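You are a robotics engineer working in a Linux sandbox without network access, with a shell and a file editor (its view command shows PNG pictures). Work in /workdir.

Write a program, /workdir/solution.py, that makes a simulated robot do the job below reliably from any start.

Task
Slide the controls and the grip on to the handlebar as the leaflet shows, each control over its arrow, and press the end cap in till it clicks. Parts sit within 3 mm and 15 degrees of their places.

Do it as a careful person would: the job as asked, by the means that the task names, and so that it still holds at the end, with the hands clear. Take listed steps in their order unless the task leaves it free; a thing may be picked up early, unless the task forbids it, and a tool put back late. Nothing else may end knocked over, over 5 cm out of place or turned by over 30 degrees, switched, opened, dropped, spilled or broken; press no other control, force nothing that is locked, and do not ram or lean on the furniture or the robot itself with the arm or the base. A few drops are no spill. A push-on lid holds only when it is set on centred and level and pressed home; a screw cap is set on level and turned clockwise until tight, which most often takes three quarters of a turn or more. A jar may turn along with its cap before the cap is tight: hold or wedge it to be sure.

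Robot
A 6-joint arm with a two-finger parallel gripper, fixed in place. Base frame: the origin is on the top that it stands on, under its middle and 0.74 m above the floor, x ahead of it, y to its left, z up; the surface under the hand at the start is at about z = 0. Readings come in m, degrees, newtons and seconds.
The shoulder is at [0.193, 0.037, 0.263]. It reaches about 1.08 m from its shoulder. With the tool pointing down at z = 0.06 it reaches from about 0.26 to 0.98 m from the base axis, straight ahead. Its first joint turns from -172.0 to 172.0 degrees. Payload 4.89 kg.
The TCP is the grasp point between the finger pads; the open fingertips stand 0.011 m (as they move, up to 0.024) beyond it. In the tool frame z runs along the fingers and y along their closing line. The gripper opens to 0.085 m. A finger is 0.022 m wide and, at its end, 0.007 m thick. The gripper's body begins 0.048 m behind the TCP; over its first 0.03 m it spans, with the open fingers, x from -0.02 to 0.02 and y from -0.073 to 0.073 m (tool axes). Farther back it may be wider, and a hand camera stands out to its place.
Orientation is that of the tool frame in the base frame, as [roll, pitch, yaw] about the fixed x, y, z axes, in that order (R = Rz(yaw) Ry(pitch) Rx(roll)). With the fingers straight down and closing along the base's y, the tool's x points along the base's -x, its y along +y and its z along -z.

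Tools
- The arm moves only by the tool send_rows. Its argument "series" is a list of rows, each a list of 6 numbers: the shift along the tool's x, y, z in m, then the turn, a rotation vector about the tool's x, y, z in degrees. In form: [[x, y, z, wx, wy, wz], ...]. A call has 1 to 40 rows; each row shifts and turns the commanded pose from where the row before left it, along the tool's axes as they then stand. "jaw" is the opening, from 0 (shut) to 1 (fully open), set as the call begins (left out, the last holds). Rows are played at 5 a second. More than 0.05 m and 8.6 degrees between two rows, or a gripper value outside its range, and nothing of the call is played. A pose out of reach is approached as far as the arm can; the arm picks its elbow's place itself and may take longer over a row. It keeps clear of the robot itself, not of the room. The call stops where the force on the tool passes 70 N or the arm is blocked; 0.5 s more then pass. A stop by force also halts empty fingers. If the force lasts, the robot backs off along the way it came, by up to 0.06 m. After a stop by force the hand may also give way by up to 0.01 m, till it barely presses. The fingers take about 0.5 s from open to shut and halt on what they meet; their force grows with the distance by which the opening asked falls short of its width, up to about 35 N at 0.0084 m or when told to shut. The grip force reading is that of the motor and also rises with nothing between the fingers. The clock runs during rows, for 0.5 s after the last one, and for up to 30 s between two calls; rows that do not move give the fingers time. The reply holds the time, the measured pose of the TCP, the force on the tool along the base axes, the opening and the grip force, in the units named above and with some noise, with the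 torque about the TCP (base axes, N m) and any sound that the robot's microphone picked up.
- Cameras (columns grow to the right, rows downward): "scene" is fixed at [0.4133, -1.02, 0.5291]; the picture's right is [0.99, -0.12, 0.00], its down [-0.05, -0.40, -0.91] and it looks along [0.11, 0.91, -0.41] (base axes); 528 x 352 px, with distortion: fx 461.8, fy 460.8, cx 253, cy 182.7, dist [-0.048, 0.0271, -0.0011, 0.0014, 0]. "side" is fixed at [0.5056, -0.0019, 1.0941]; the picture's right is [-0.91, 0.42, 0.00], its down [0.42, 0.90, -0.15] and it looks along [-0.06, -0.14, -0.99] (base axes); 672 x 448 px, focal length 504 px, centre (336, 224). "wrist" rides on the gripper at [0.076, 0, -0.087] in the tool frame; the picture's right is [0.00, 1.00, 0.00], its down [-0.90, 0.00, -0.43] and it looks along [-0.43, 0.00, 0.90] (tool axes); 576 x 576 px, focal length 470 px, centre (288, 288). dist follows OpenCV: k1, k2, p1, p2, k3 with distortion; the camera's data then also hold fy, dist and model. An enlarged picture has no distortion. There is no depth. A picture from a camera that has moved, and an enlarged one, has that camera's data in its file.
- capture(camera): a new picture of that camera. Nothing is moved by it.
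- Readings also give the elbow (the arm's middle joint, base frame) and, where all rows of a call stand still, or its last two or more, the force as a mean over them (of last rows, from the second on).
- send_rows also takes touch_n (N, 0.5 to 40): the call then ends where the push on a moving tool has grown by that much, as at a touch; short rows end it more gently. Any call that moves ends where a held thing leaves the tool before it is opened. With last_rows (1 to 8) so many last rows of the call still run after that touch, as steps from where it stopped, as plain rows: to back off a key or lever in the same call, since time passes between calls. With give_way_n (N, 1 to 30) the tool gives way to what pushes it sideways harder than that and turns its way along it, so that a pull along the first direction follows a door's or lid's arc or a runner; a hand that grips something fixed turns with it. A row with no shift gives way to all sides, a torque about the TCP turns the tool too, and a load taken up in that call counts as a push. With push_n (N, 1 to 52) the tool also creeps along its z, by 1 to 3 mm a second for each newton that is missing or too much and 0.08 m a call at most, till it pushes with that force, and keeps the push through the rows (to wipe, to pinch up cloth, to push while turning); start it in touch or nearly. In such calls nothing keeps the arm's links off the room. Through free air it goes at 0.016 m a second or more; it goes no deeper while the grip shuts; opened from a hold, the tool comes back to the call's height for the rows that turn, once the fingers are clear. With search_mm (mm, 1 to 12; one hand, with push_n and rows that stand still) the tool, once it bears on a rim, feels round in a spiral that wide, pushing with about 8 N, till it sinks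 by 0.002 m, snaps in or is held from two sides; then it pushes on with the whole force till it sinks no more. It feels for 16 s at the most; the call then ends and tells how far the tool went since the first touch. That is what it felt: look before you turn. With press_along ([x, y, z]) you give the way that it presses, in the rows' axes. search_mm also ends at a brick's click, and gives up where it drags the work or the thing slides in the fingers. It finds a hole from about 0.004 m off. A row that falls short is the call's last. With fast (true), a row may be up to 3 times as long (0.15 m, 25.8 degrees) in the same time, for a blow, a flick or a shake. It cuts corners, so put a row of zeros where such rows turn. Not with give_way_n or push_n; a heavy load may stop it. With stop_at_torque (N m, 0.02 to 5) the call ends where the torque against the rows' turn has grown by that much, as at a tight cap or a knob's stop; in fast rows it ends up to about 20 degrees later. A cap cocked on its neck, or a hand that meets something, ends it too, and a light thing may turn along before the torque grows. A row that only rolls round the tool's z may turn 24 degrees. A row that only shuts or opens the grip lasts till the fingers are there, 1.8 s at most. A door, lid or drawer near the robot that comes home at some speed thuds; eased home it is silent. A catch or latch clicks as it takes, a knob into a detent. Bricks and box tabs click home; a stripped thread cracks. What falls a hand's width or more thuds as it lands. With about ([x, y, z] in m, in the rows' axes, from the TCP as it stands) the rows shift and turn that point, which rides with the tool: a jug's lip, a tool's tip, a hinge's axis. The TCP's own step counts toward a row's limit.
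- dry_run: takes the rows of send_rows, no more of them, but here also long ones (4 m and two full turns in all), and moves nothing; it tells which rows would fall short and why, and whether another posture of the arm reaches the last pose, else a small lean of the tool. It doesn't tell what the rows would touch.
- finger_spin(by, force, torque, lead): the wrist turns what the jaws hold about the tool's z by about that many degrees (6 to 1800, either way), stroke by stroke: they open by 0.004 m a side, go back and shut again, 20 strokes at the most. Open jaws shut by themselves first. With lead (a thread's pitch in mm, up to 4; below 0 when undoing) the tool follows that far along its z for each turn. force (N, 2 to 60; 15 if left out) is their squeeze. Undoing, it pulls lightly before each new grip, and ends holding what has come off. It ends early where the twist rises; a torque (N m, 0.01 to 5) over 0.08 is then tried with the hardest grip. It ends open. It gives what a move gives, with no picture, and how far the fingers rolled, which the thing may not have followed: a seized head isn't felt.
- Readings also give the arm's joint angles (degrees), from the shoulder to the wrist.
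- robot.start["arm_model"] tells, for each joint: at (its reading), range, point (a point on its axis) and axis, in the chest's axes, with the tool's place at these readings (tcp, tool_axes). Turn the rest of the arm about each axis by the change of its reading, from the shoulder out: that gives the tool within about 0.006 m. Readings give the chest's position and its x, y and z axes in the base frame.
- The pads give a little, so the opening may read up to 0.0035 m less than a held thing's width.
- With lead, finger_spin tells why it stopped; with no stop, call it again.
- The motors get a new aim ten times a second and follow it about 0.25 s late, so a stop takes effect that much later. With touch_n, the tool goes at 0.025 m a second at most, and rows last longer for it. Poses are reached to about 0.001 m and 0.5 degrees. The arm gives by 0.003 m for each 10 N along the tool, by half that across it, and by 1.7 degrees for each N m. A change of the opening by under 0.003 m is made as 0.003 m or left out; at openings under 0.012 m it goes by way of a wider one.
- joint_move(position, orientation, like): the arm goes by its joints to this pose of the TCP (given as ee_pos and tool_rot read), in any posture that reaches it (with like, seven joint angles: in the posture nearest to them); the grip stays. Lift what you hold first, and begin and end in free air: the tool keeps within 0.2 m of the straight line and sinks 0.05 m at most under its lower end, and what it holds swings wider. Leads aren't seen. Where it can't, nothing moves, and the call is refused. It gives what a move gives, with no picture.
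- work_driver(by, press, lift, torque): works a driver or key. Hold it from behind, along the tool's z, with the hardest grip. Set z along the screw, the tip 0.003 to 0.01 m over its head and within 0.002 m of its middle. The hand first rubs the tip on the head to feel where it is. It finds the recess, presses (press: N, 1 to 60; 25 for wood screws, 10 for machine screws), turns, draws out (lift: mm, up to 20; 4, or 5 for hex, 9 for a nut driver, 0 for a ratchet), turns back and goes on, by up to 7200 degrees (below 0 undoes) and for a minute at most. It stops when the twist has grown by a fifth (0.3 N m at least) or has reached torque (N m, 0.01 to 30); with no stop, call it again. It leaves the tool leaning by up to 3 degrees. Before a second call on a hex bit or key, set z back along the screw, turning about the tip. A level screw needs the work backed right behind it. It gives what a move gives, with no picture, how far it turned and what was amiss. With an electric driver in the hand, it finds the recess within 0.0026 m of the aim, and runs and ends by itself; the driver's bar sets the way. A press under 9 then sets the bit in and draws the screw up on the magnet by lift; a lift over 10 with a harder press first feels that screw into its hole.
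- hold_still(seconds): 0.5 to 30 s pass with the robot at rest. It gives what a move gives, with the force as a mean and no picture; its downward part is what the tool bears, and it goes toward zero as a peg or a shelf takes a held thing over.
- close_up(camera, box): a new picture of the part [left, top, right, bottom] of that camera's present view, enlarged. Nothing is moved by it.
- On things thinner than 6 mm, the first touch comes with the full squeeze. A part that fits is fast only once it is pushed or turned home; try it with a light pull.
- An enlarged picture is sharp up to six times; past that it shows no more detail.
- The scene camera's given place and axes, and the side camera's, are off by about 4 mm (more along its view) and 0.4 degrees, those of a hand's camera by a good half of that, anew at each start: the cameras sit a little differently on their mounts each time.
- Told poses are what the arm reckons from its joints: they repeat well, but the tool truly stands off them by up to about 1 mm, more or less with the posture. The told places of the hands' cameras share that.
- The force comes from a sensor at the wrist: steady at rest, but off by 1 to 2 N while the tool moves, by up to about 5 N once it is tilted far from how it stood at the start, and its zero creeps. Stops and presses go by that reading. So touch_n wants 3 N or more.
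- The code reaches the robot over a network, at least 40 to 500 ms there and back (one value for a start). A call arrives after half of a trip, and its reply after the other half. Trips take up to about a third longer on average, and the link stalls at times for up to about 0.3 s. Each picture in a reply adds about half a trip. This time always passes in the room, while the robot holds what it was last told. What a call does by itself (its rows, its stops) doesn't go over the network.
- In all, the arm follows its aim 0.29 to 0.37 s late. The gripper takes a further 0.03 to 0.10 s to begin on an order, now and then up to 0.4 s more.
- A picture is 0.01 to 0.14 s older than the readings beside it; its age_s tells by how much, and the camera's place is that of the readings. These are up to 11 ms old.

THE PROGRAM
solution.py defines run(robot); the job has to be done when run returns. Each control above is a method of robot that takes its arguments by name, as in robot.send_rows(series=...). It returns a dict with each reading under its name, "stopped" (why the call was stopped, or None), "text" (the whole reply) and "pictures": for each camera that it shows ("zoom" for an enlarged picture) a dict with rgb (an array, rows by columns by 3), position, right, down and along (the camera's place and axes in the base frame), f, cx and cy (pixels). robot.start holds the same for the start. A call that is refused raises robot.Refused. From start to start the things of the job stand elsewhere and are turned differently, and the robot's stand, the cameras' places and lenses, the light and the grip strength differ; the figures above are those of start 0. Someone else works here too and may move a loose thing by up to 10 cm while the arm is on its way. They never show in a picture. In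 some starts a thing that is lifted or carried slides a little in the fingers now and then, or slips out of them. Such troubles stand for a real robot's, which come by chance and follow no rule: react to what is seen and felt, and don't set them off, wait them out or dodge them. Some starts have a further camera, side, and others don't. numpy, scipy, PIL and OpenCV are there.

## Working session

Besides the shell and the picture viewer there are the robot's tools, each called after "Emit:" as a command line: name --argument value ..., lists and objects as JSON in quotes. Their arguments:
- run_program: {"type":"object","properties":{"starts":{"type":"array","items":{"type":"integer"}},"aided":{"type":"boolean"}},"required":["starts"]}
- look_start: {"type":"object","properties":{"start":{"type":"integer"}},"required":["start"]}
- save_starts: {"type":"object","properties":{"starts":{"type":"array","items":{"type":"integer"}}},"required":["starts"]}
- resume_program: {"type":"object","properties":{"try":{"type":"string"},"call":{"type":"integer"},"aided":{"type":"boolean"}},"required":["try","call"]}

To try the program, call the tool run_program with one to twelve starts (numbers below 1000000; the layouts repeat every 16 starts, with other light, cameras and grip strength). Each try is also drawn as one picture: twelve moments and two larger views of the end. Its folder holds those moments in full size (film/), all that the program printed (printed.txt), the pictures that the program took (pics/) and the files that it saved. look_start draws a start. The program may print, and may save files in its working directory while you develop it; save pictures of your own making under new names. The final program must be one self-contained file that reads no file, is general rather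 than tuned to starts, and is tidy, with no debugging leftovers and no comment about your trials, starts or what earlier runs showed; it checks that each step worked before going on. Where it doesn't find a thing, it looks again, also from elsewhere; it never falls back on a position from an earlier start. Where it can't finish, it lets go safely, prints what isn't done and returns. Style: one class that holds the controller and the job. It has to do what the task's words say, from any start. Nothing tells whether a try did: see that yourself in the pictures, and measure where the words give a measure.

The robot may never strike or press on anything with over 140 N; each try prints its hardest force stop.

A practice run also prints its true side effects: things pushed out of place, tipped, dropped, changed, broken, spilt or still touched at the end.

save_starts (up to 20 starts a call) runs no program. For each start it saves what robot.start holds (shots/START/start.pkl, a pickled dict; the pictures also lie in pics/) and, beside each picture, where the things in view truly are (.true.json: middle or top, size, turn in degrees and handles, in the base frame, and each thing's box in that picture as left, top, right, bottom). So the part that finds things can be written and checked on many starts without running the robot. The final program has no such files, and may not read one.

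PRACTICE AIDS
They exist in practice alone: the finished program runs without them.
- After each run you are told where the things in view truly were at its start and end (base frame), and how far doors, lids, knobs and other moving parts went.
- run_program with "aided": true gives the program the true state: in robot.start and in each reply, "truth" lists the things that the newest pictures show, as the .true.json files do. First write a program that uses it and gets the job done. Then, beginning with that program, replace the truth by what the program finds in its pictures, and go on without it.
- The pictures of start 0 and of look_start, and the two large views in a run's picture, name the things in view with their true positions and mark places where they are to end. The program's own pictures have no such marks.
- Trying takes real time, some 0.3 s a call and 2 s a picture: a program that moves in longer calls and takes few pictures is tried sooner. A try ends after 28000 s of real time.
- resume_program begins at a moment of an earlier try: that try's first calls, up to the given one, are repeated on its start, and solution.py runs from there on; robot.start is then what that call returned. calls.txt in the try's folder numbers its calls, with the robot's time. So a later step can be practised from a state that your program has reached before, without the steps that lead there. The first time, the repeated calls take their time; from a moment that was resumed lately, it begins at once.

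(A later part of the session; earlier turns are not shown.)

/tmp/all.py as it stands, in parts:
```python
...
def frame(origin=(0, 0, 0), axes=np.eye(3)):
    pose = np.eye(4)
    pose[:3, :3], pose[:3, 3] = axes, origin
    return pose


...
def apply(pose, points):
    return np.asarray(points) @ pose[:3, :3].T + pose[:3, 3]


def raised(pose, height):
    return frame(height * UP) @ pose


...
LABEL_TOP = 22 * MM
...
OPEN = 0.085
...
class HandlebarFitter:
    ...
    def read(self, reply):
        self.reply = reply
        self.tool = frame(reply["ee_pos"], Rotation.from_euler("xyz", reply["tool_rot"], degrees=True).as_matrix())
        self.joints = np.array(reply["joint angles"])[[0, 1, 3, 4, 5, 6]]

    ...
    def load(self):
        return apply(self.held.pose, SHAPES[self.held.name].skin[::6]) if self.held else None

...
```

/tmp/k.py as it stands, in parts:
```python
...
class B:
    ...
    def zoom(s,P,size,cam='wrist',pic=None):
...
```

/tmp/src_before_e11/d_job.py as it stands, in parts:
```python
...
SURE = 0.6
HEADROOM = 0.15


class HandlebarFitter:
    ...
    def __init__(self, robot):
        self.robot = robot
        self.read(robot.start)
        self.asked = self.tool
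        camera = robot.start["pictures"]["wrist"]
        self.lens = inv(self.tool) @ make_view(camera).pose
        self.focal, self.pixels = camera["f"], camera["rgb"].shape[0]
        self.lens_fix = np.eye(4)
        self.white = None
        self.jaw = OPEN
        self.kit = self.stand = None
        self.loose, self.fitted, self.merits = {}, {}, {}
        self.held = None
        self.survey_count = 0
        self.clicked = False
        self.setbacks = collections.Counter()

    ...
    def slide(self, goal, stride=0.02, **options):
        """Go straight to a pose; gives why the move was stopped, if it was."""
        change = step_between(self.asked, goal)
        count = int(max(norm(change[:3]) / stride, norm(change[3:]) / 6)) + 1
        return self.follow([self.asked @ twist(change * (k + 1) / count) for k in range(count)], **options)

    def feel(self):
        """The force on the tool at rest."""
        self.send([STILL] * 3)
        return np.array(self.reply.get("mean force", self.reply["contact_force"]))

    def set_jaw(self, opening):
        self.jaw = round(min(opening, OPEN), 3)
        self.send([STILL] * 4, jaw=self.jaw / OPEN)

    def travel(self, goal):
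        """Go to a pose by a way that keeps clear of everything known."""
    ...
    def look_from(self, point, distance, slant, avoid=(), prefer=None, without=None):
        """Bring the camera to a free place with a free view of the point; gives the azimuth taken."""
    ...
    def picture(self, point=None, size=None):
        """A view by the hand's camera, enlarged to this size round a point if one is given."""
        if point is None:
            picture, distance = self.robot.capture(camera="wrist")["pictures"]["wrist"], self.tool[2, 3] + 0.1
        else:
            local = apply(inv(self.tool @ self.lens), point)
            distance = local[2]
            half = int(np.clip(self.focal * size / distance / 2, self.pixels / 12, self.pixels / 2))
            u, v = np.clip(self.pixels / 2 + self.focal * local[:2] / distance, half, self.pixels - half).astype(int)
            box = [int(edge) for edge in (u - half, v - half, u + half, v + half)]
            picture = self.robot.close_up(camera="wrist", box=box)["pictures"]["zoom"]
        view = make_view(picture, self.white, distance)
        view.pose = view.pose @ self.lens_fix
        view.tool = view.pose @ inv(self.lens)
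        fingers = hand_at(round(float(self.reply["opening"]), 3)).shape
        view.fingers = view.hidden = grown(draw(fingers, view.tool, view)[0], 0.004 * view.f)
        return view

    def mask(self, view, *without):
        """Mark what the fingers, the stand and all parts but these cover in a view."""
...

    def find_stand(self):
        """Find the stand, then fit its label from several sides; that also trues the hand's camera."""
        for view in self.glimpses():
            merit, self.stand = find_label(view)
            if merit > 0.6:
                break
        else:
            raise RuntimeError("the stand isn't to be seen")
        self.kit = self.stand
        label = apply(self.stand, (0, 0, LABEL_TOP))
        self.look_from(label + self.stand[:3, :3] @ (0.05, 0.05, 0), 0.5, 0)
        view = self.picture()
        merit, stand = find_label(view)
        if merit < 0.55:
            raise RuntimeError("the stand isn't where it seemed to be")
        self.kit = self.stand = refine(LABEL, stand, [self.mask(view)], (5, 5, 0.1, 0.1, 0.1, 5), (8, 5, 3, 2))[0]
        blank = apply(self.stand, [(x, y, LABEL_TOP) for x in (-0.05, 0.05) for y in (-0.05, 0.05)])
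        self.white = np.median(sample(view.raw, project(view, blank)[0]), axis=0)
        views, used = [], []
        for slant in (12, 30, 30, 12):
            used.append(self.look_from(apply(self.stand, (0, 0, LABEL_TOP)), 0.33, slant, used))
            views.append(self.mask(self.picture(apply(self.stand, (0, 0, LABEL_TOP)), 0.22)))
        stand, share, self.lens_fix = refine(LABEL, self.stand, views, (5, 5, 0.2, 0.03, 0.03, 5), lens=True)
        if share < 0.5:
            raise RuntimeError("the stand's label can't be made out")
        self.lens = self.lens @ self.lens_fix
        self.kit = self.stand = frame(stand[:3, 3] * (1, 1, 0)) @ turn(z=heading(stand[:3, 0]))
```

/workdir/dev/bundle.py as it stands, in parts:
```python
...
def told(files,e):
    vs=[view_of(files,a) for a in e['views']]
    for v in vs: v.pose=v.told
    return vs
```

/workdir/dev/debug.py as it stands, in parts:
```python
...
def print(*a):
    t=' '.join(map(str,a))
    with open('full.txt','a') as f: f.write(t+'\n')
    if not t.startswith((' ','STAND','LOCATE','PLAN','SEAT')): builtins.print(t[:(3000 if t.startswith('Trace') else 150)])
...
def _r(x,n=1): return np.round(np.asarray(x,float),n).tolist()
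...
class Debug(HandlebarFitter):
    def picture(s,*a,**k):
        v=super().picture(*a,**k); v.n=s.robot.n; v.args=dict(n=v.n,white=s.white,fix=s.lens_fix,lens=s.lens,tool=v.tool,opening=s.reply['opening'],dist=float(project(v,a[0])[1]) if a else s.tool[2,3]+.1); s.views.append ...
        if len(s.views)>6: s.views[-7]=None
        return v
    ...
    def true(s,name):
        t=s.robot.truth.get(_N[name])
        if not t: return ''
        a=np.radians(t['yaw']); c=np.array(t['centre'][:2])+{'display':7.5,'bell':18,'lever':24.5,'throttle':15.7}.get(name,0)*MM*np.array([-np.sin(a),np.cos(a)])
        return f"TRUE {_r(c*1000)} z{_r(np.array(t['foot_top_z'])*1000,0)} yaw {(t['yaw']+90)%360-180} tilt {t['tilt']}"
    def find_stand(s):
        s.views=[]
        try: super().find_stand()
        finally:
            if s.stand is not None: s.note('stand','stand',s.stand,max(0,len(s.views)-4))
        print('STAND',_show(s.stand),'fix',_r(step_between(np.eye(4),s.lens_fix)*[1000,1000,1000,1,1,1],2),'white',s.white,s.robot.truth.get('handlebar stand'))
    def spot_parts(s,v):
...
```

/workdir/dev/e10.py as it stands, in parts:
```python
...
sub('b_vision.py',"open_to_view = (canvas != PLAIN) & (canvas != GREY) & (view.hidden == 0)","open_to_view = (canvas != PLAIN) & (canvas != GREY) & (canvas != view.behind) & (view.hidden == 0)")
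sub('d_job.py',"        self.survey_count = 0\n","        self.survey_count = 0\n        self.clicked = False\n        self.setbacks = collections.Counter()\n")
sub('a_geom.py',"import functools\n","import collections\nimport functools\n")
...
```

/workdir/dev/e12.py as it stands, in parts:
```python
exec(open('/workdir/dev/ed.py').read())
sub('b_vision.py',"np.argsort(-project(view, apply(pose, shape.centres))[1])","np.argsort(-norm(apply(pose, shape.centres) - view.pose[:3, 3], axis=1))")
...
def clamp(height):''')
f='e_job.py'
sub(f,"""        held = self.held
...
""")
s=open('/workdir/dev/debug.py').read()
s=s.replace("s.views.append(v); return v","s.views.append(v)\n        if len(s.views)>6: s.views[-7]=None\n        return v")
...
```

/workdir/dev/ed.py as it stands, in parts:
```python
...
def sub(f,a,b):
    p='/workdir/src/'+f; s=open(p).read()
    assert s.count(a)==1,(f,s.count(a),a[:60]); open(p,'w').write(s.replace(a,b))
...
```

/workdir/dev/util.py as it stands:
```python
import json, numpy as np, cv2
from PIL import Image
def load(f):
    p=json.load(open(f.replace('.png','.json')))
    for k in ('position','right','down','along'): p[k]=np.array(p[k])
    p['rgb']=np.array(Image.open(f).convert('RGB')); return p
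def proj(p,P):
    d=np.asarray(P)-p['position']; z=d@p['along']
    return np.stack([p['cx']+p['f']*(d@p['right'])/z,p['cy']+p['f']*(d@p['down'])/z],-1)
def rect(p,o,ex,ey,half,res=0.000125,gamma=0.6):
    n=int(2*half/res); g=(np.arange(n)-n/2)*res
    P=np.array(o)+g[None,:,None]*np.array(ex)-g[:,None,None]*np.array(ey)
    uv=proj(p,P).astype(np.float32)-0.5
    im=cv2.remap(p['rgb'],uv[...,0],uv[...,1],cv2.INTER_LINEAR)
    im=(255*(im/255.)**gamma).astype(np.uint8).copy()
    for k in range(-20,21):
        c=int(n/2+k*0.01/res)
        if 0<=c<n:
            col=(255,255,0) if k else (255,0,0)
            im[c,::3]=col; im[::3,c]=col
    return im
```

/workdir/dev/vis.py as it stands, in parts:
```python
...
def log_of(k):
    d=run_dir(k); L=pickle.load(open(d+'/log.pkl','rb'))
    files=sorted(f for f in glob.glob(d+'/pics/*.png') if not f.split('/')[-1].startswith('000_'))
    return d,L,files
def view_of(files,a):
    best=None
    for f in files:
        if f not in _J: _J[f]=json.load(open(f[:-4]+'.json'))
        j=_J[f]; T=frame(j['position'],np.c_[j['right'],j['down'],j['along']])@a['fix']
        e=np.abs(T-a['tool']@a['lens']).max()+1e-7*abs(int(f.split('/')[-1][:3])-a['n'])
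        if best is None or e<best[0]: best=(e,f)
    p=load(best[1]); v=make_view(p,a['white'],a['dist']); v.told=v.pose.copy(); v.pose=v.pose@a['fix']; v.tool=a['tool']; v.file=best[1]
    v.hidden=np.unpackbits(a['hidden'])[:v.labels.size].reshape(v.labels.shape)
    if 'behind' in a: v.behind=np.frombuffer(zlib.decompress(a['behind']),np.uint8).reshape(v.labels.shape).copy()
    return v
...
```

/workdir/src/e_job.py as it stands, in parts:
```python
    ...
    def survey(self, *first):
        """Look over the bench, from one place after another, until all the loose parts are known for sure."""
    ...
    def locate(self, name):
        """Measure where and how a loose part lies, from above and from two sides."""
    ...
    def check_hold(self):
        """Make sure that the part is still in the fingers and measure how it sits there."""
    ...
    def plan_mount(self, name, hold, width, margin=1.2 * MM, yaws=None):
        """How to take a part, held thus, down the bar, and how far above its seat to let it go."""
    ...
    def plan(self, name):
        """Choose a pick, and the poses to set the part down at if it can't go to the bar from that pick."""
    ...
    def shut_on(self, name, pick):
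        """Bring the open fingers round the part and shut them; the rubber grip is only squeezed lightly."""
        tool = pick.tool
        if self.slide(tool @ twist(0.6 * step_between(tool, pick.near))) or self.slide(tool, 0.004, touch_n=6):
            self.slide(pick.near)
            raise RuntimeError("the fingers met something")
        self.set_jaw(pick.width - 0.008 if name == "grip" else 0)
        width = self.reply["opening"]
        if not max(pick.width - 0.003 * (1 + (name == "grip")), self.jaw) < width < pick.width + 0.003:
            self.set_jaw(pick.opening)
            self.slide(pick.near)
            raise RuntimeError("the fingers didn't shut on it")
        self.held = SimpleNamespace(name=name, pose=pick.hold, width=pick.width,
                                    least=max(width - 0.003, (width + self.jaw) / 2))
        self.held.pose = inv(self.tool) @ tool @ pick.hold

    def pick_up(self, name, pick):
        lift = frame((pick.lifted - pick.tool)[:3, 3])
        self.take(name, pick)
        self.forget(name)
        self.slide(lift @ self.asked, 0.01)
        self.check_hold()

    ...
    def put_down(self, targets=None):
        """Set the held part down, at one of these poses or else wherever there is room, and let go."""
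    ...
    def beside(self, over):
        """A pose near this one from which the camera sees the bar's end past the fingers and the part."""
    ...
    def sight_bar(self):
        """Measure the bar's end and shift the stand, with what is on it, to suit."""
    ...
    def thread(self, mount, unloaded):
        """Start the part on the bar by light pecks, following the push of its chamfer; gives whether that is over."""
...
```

```bash
cd /workdir; cat > dev/t20.py <<'E'
exec(open('/workdir/dev/vis.py').read())
import re
for run in sys.argv[1:]:
  d,L,files=log_of('/workdir/runs/'+run); T=open(d+'/full.txt').read().split('\n')
  print(run,np.round(L[0]['views'][0]['lens'][:3,3]*1000,2))
  hs=[e for e in L if e['kind']=='hold']; ls=[l for l in T if l.startswith('  HOLD') and 'shares []' not in l]
  for h,l in list(zip(hs,ls))[:12]:
    p=np.array(eval(re.search(r'axis \S+ (\[.*?\])',l).group(1))); tool=h['views'][0]['tool']
    print('  ',h['name'],'view.tool - tool, in tool axes',np.round((h['pose'][:3,3]*1000-p)@tool[:3,:3],2))
E
python3 dev/t20.py 018_start0 019_start1 019_start3 019_start5; python3 - <<'E'
import json,glob
for f in ['/workdir/runs/019_start3/pics/000_wrist.json']+sorted(glob.glob('/workdir/runs/019_start3/pics/*zoom.json'))[:2]: print(f,json.load(open(f)))
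E
```

```text
018_start0 [ 77.2   -0.65 -87.2 ]
   display view.tool - tool, in tool axes [-0.22  0.6   0.81]
   display view.tool - tool, in tool axes [-1.89  0.29 -0.83]
   bell view.tool - tool, in tool axes [-1.82  0.05 -0.75]
   bell view.tool - tool, in tool axes [-1.48 -0.8  -0.45]
   lever view.tool - tool, in tool axes [-0.23 -0.01 -0.3 ]
   lever view.tool - tool, in tool axes [-2.05 -0.14 -0.81]
   lever view.tool - tool, in tool axes [-1.69 -0.49 -0.69]
   throttle view.tool - tool, in tool axes [-1.85  1.46 -0.96]
   throttle view.tool - tool, in tool axes [-0.78 -0.25  0.48]
   collar view.tool - tool, in tool axes [-0.63 -0.05  1.07]
   collar view.tool - tool, in tool axes [-1.34 -0.44 -0.12]
019_start1 [ 76.7   1.5 -87.6]
   display view.tool - tool, in tool axes [ 1.05 -1.61  0.71]
   display view.tool - tool, in tool axes [-1.11 -2.88 -0.42]
   display view.tool - tool, in tool axes [ 0.59 -2.34  1.87]
   bell view.tool - tool, in tool axes [-0.41  0.5   0.84]
   bell view.tool - tool, in tool axes [0.07 0.34 1.28]
   lever view.tool - tool, in tool axes [ 0.75 -1.5   1.44]
   lever view.tool - tool, in tool axes [-1.38  0.26 -0.7 ]
   throttle view.tool - tool, in tool axes [ 0.42 -1.24  1.86]
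   throttle view.tool - tool, in tool axes [-0.74  0.28  0.13]
   collar view.tool - tool, in tool axes [-0.51  0.12  0.14]
   collar view.tool - tool, in tool axes [-0.48  0.05  0.77]
   grip view.tool - tool, in tool axes [ 0.14 -0.03  0.07]
019_start3 [ 76.4   1.6 -87.4]
   display view.tool - tool, in tool axes [ 0.48 -0.17 -0.09]
   display view.tool - tool, in tool axes [-0.22 -3.55  0.77]
   display view.tool - tool, in tool axes [ 0.14 -0.31  0.94]
   bell view.tool - tool, in tool axes [ 0.07 -3.05  1.06]
   bell view.tool - tool, in tool axes [ 0.34 -2.97  1.02]
   lever view.tool - tool, in tool axes [ 0.93 -1.36  1.58]
   lever view.tool - tool, in tool axes [-0.57 -3.3  -0.03]
   lever view.tool - tool, in tool axes [-0.95 -3.35  0.03]
   lever view.tool - tool, in tool axes [-0.68 -3.06 -0.08]
   lever view.tool - tool, in tool axes [-0.06 -2.95  0.77]
   lever view.tool - tool, in tool axes [-0.38 -3.23  0.  ]
   throttle view.tool - tool, in tool axes [-0.9  -3.34  0.07]
019_start5 [ 77.3    1.23 -87.5 ]
   display view.tool - tool, in tool axes [-0.86 -2.83  0.56]
   display view.tool - tool, in tool axes [-1.49 -2.93  0.41]
   bell view.tool - tool, in tool axes [-2.01 -0.32 -0.64]
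   bell view.tool - tool, in tool axes [-0.47 -2.31  1.38]
   lever view.tool - tool, in tool axes [ 0.31 -0.82  1.68]
   lever view.tool - tool, in tool axes [-1.56 -2.33 -0.56]
   lever view.tool - tool, in tool axes [-1.27 -2.93  0.55]
   throttle view.tool - tool, in tool axes [-1.25 -2.91  0.38]
   throttle view.tool - tool, in tool axes [-0.29 -1.5   1.96]
   collar view.tool - tool, in tool axes [-1.89 -0.37 -1.11]
   collar view.tool - tool, in tool axes [ 0.46 -1.62  1.49]
   collar view.tool - tool, in tool axes [ 0.04 -1.63  1.7 ]
/workdir/runs/019_start3/pics/000_wrist.json {'position': [0.0206, -0.5387, 0.3871], 'right': [-0.0007, 1.0, -0.001], 'down': [0.903, 0.0011, 0.4298], 'along': [0.4298, -0.0007, -0.903], 'f': 470.2, 'cx': 288.0, 'cy': 288.0, 'age_s': 0.048}
/workdir/runs/019_start3/pics/005_zoom.json {'position': [0.3159, -0.5217, 0.3448], 'right': [-0.9656, 0.2601, 0.0043], 'down': [0.2554, 0.9444, 0.207], 'along': [0.0497, 0.2009, -0.9783], 'f': 868.0, 'cx': 291.7, 'cy': 288.0, 'age_s': 0.022}
/workdir/runs/019_start3/pics/007_zoom.json {'position': [0.1731, -0.4152, 0.3081], 'right': [0.2556, 0.9668, 0.003], 'down': [0.8364, -0.2226, 0.5008], 'along': [0.4849, -0.1256, -0.8655], 'f': 868.0, 'cx': 289.8, 'cy': 289.8, 'age_s': 0.021}
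```

```bash
cd /workdir; cat > dev/t21.py <<'E'
exec(open('/workdir/dev/vis.py').read())
import re
for run in sys.argv[1:]:
  d,L,files=log_of('/workdir/runs/'+run); T=open(d+'/full.txt').read().split('\n')
  pos={}
  for l in T:
    m=re.match(r'    #(\d+) .*? p\[(.*?)\]',l)
    if m: pos[int(m.group(1))]=np.array(eval(m.group(2)))/1000
  A=[];B=[];seen=set();P=[]
  for e in L:
    for a in e['views']:
        if a['n'] in seen or a['n']-1 not in pos: continue
        seen.add(a['n']); told=a['tool']@a['lens']@inv(a['fix']); R=told[:3,:3]
        A.append(np.c_[R,np.eye(3)]); B.append(told[:3,3]-pos[a['n']-1]); P.append(pos[a['n']-1])
  A=np.concatenate(A);B=np.concatenate(B); x=np.linalg.lstsq(A,B,rcond=None)[0]; r=(A@x-B).reshape(-1,3)*1000
  R0=(L[0]['views'][-1]['lens'])[:3,:3]
  print(run,len(r),'lens',np.round(R0@x[:3]*1000,2),'base offset',np.round(x[3:]*1000,2),'rms',np.round(r.std(0),2),'max',np.round(np.abs(r).max(0),2))
E
python3 dev/t21.py 018_start0 018_start3 019_start1 019_start3 019_start5
```

```text
018_start0 78 lens [ 75.77   0.09 -87.01] base offset [-1.37 -0.5   0.3 ] rms [0.15 0.17 0.17] max [0.29 0.37 0.47]
018_start3 46 lens [ 7.569e+01  6.000e-02 -8.714e+01] base offset [-0.82  1.58  0.3 ] rms [0.15 0.14 0.17] max [0.32 0.34 0.37]
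019_start1 125 lens [ 75.75  -0.11 -86.91] base offset [-1.09  1.55  0.43] rms [0.17 0.19 0.21] max [0.51 0.85 0.69]
019_start3 109 lens [ 7.563e+01  6.000e-02 -8.705e+01] base offset [-0.8   1.59  0.42] rms [0.15 0.17 0.21] max [0.39 0.46 0.94]
019_start5 76 lens [ 7.579e+01  6.000e-02 -8.687e+01] base offset [-1.55  1.01  0.44] rms [0.15 0.19 0.17] max [0.38 0.8  0.42]
```

```bash
cd /workdir; cat > dev/e13.py <<'E'
exec(open('/workdir/dev/ed.py').read())
f='d_job.py'
sub(f,"        self.lens_fix = np.eye(4)\n","        self.lens_fix, self.skew = np.eye(4), np.eye(4)\n")
sub(f,"        view.pose = view.pose @ self.lens_fix\n","        view.pose = self.skew @ view.pose @ self.lens_fix\n")
sub(f,"self.jaw = round(min(opening, OPEN), 3)","self.jaw = min(opening, OPEN)")
sub(f,"""        views, used = [], []
        for slant in (12, 30, 30, 12):
            used.append(self.look_from(apply(self.stand, (0, 0, LABEL_TOP)), 0.33, slant, used))
            views.append(self.mask(self.picture(apply(self.stand, (0, 0, LABEL_TOP)), 0.22)))
""","""        views, tools, used = [], [], []
        for slant in (8, 35, 35, 8):
            used.append(self.look_from(apply(self.stand, (0, 0, LABEL_TOP)), 0.33, slant, used))
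            views.append(self.mask(self.picture(apply(self.stand, (0, 0, LABEL_TOP)), 0.22)))
            tools.append(self.tool)
        self.split_lens(views, tools)
""")
sub(f,"    def find_stand(self):",'''    def split_lens(self, views, tools):
        """The told places of camera and tool differ by the mount and by a fixed shift; take the shift out."""
        axes = np.concatenate([np.c_[tool[:3, :3], np.eye(3)] for tool in tools] + [0.15 * np.eye(6)[3:]])
        gaps = np.concatenate([(view.pose - tool)[:3, 3] for view, tool in zip(views, tools)] + [np.zeros(3)])
        mount, shift = np.linalg.lstsq(axes, gaps, rcond=None)[0].reshape(2, 3)
        self.lens[:3, 3], self.skew = mount, frame(-shift)
        for view in views:
            view.pose = self.skew @ view.pose

    def find_stand(self):''')
sub('e_job.py','pick.width - 0.008 if name == "grip" else 0','GRIP_JAW if name == "grip" else 0')
sub(f,"HEADROOM = 0.15\n","HEADROOM = 0.15\nGRIP_JAW = 0.028\n")
s=open('/workdir/dev/debug.py').read()
s=s.replace("fix=s.lens_fix,lens=s.lens,","fix=s.lens_fix,skew=s.skew,lens=s.lens.copy(),").replace("'white',s.white,","'skew',_r(s.skew[:3,3]*1000,2),'white',s.white,")
open('/workdir/dev/debug.py','w').write(s)
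s=open('/workdir/dev/vis.py').read()
s=s.replace("T=frame(j['position'],","T=a.get('skew',np.eye(4))@frame(j['position'],").replace("v.pose=v.pose@a['fix'];","v.pose=a.get('skew',np.eye(4))@v.pose@a['fix'];")
open('/workdir/dev/vis.py','w').write(s)
E
python3 dev/e13.py
cat > dev/c2.py <<'E'
def _run(s):
    global GRIP_JAW
    s.find_stand(); s.survey()
    for GRIP_JAW in (0.027,0.028,0.029,0.030):
        print('JAW',GRIP_JAW)
        s.locate('grip'); p,_=s.plan('grip'); s.pick_up('grip',p); print('w',s.reply['opening'],'force',s.reply['gripper_force'])
        m=s.plan_mount('grip',s.held.pose,s.held.width); s.travel(s.beside(m.over)); s.sight_bar(); s.check_hold(); m=s.plan_mount('grip',s.held.pose,s.held.width,yaws=[m.yaw])
        s.slide(m.over); u=s.feel(); ok=s.thread(m,u); print('thread',ok); s.check_hold()
        if ok: s.slide(raised(s.asked,-0.02),0.002,touch_n=5); s.check_hold(); print('depth',s.true('grip'))
        s.slide(m.over,0.005); s.check_hold(); s.put_down()
Debug.run=_run
E
bash dev/build.sh dev/c2.py
```

```text
1646 solution.py
```

Emit:
run_program --starts '[0,3]' --aided true

```text
start 0: the program ran to its end; ended at 298 s after 182 calls; force stops 0; side effects: none; picture: runs/023_start0/film.png
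truly, at the start (base frame, m): clip-on display middle [0.342, -0.015, 0.026], turned 90.0 degrees; bike bell middle [0.594, -0.356, 0.022], turned -163.0 degrees; cut-out brake lever middle [0.416, 0.06, 0.073], turned 102.0 degrees; blue paddle throttle middle [0.701, -0.386, 0.02], turned -98.0 degrees; grip collar middle [0.722, -0.07, 0.005], turned -52.0 degrees; rubber grip middle [0.828, -0.302, 0.054], turned -123.0 degrees; bar end cap middle [0.648, -0.233, 0.021], turned 125.0 degrees
truly, at the end (base frame, m): clip-on display middle [0.342, -0.015, 0.026], turned 90.0 degrees; bike bell middle [0.594, -0.356, 0.022], turned -163.0 degrees; cut-out brake lever middle [0.416, 0.06, 0.073], turned 102.0 degrees; blue paddle throttle middle [0.701, -0.386, 0.02], turned -98.0 degrees; grip collar middle [0.722, -0.07, 0.005], turned -52.0 degrees; rubber grip middle [0.409, -0.357, 0.045], turned 110.0 degrees; bar end cap middle [0.648, -0.233, 0.021], turned 125.0 degrees; handlebar stand middle [0.562, -0.159, 0.118], turned -45.0 degrees; handlebar kit board middle [0.555, -0.166, 0.005], turned -45.0 degrees
JAW 0.027
w 0.029 force 5.1
thread False
JAW 0.028
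w 0.0297 force 5.0
thread False
JAW 0.029
w 0.0304 force 2.8
thread True
depth TRUE [562.0, -158.0] z[208.0, 299.0] yaw 22.0 tilt 1
JAW 0.03
Traceback (most recent call last):
  File "solution.py", line 1632, in run
    try: d.run()
         ~~~~~^^
  File "solution.py", line 1641, in _run
    s.locate('grip'); p,_=s.plan('grip'); s.pick_up('grip',p); print('w',s.reply['opening'],'force',s.reply['gripper_force'])
                                          ~~~~~~~~~^^^^^^^^^^
  File "solution.py", line 1306, in pick_up
    self.check_hold()
    ~~~~~~~~~~~~~~~^^
  File "solution.py", line 1602, in check_hold
    try: super().check_hold()
         ~~~~~~~~~~~~~~~~~~^^
  File "solution.py", line 1079, in check_hold
    raise RuntimeError("it isn't in the fingers as it should be")
<run_path>.RuntimeError: it isn't in the fingers as it should be

END real 402 cpu 8 calls 182 pictures 43 sim 297.7

start 3: the program ran to its end; ended at 128 s after 74 calls; force stops 0; side effects: cockpit grip is still touched; picture: runs/023_start3/film.png
truly, at the start (base frame, m): clip-on display middle [0.301, -0.313, 0.026], turned 71.0 degrees; bike bell middle [0.177, -0.305, 0.013], turned 175.0 degrees; cut-out brake lever middle [0.325, -0.207, 0.073], turned -165.0 degrees; blue paddle throttle middle [0.25, -0.691, 0.02], turned 72.0 degrees; grip collar middle [0.336, -0.599, 0.014], turned -137.0 degrees; rubber grip middle [0.374, -0.727, 0.054], turned -38.0 degrees; bar end cap middle [0.442, -0.56, 0.021], turned 108.0 degrees; handlebar stand middle [0.335, -0.46, 0.118], turned -90.0 degrees; handlebar kit board middle [0.325, -0.46, 0.005], turned -90.0 degrees
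truly, at the end (base frame, m): clip-on display middle [0.301, -0.313, 0.026], turned 71.0 degrees; bike bell middle [0.177, -0.305, 0.013], turned 175.0 degrees; cut-out brake lever middle [0.325, -0.207, 0.073], turned -165.0 degrees; blue paddle throttle middle [0.25, -0.691, 0.02], turned 72.0 degrees; grip collar middle [0.336, -0.599, 0.014], turned -137.0 degrees; rubber grip middle [0.115, -0.522, 0.054], turned -95.0 degrees; bar end cap middle [0.442, -0.56, 0.021], turned 108.0 degrees; handlebar stand middle [0.335, -0.46, 0.118], turned -90.0 degrees; handlebar kit board middle [0.325, -0.46, 0.005], turned -90.0 degrees
JAW 0.027
w 0.0289 force 6.0
thread False
JAW 0.028
Traceback (most recent call last):
  File "solution.py", line 1632, in run
    try: d.run()
         ~~~~~^^
  File "solution.py", line 1641, in _run
    s.locate('grip'); p,_=s.plan('grip'); s.pick_up('grip',p); print('w',s.reply['opening'],'force',s.reply['gripper_force'])
                                          ~~~~~~~~~^^^^^^^^^^
  File "solution.py", line 1306, in pick_up
    self.check_hold()
    ~~~~~~~~~~~~~~~^^
  File "solution.py", line 1602, in check_hold
    try: super().check_hold()
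         ~~~~~~~~~~~~~~~~~~^^
  File "solution.py", line 1079, in check_hold
    raise RuntimeError("it isn't in the fingers as it should be")
<run_path>.RuntimeError: it isn't in the fingers as it should be

END real 146 cpu 6 calls 74 pictures 22 sim 128.3
```

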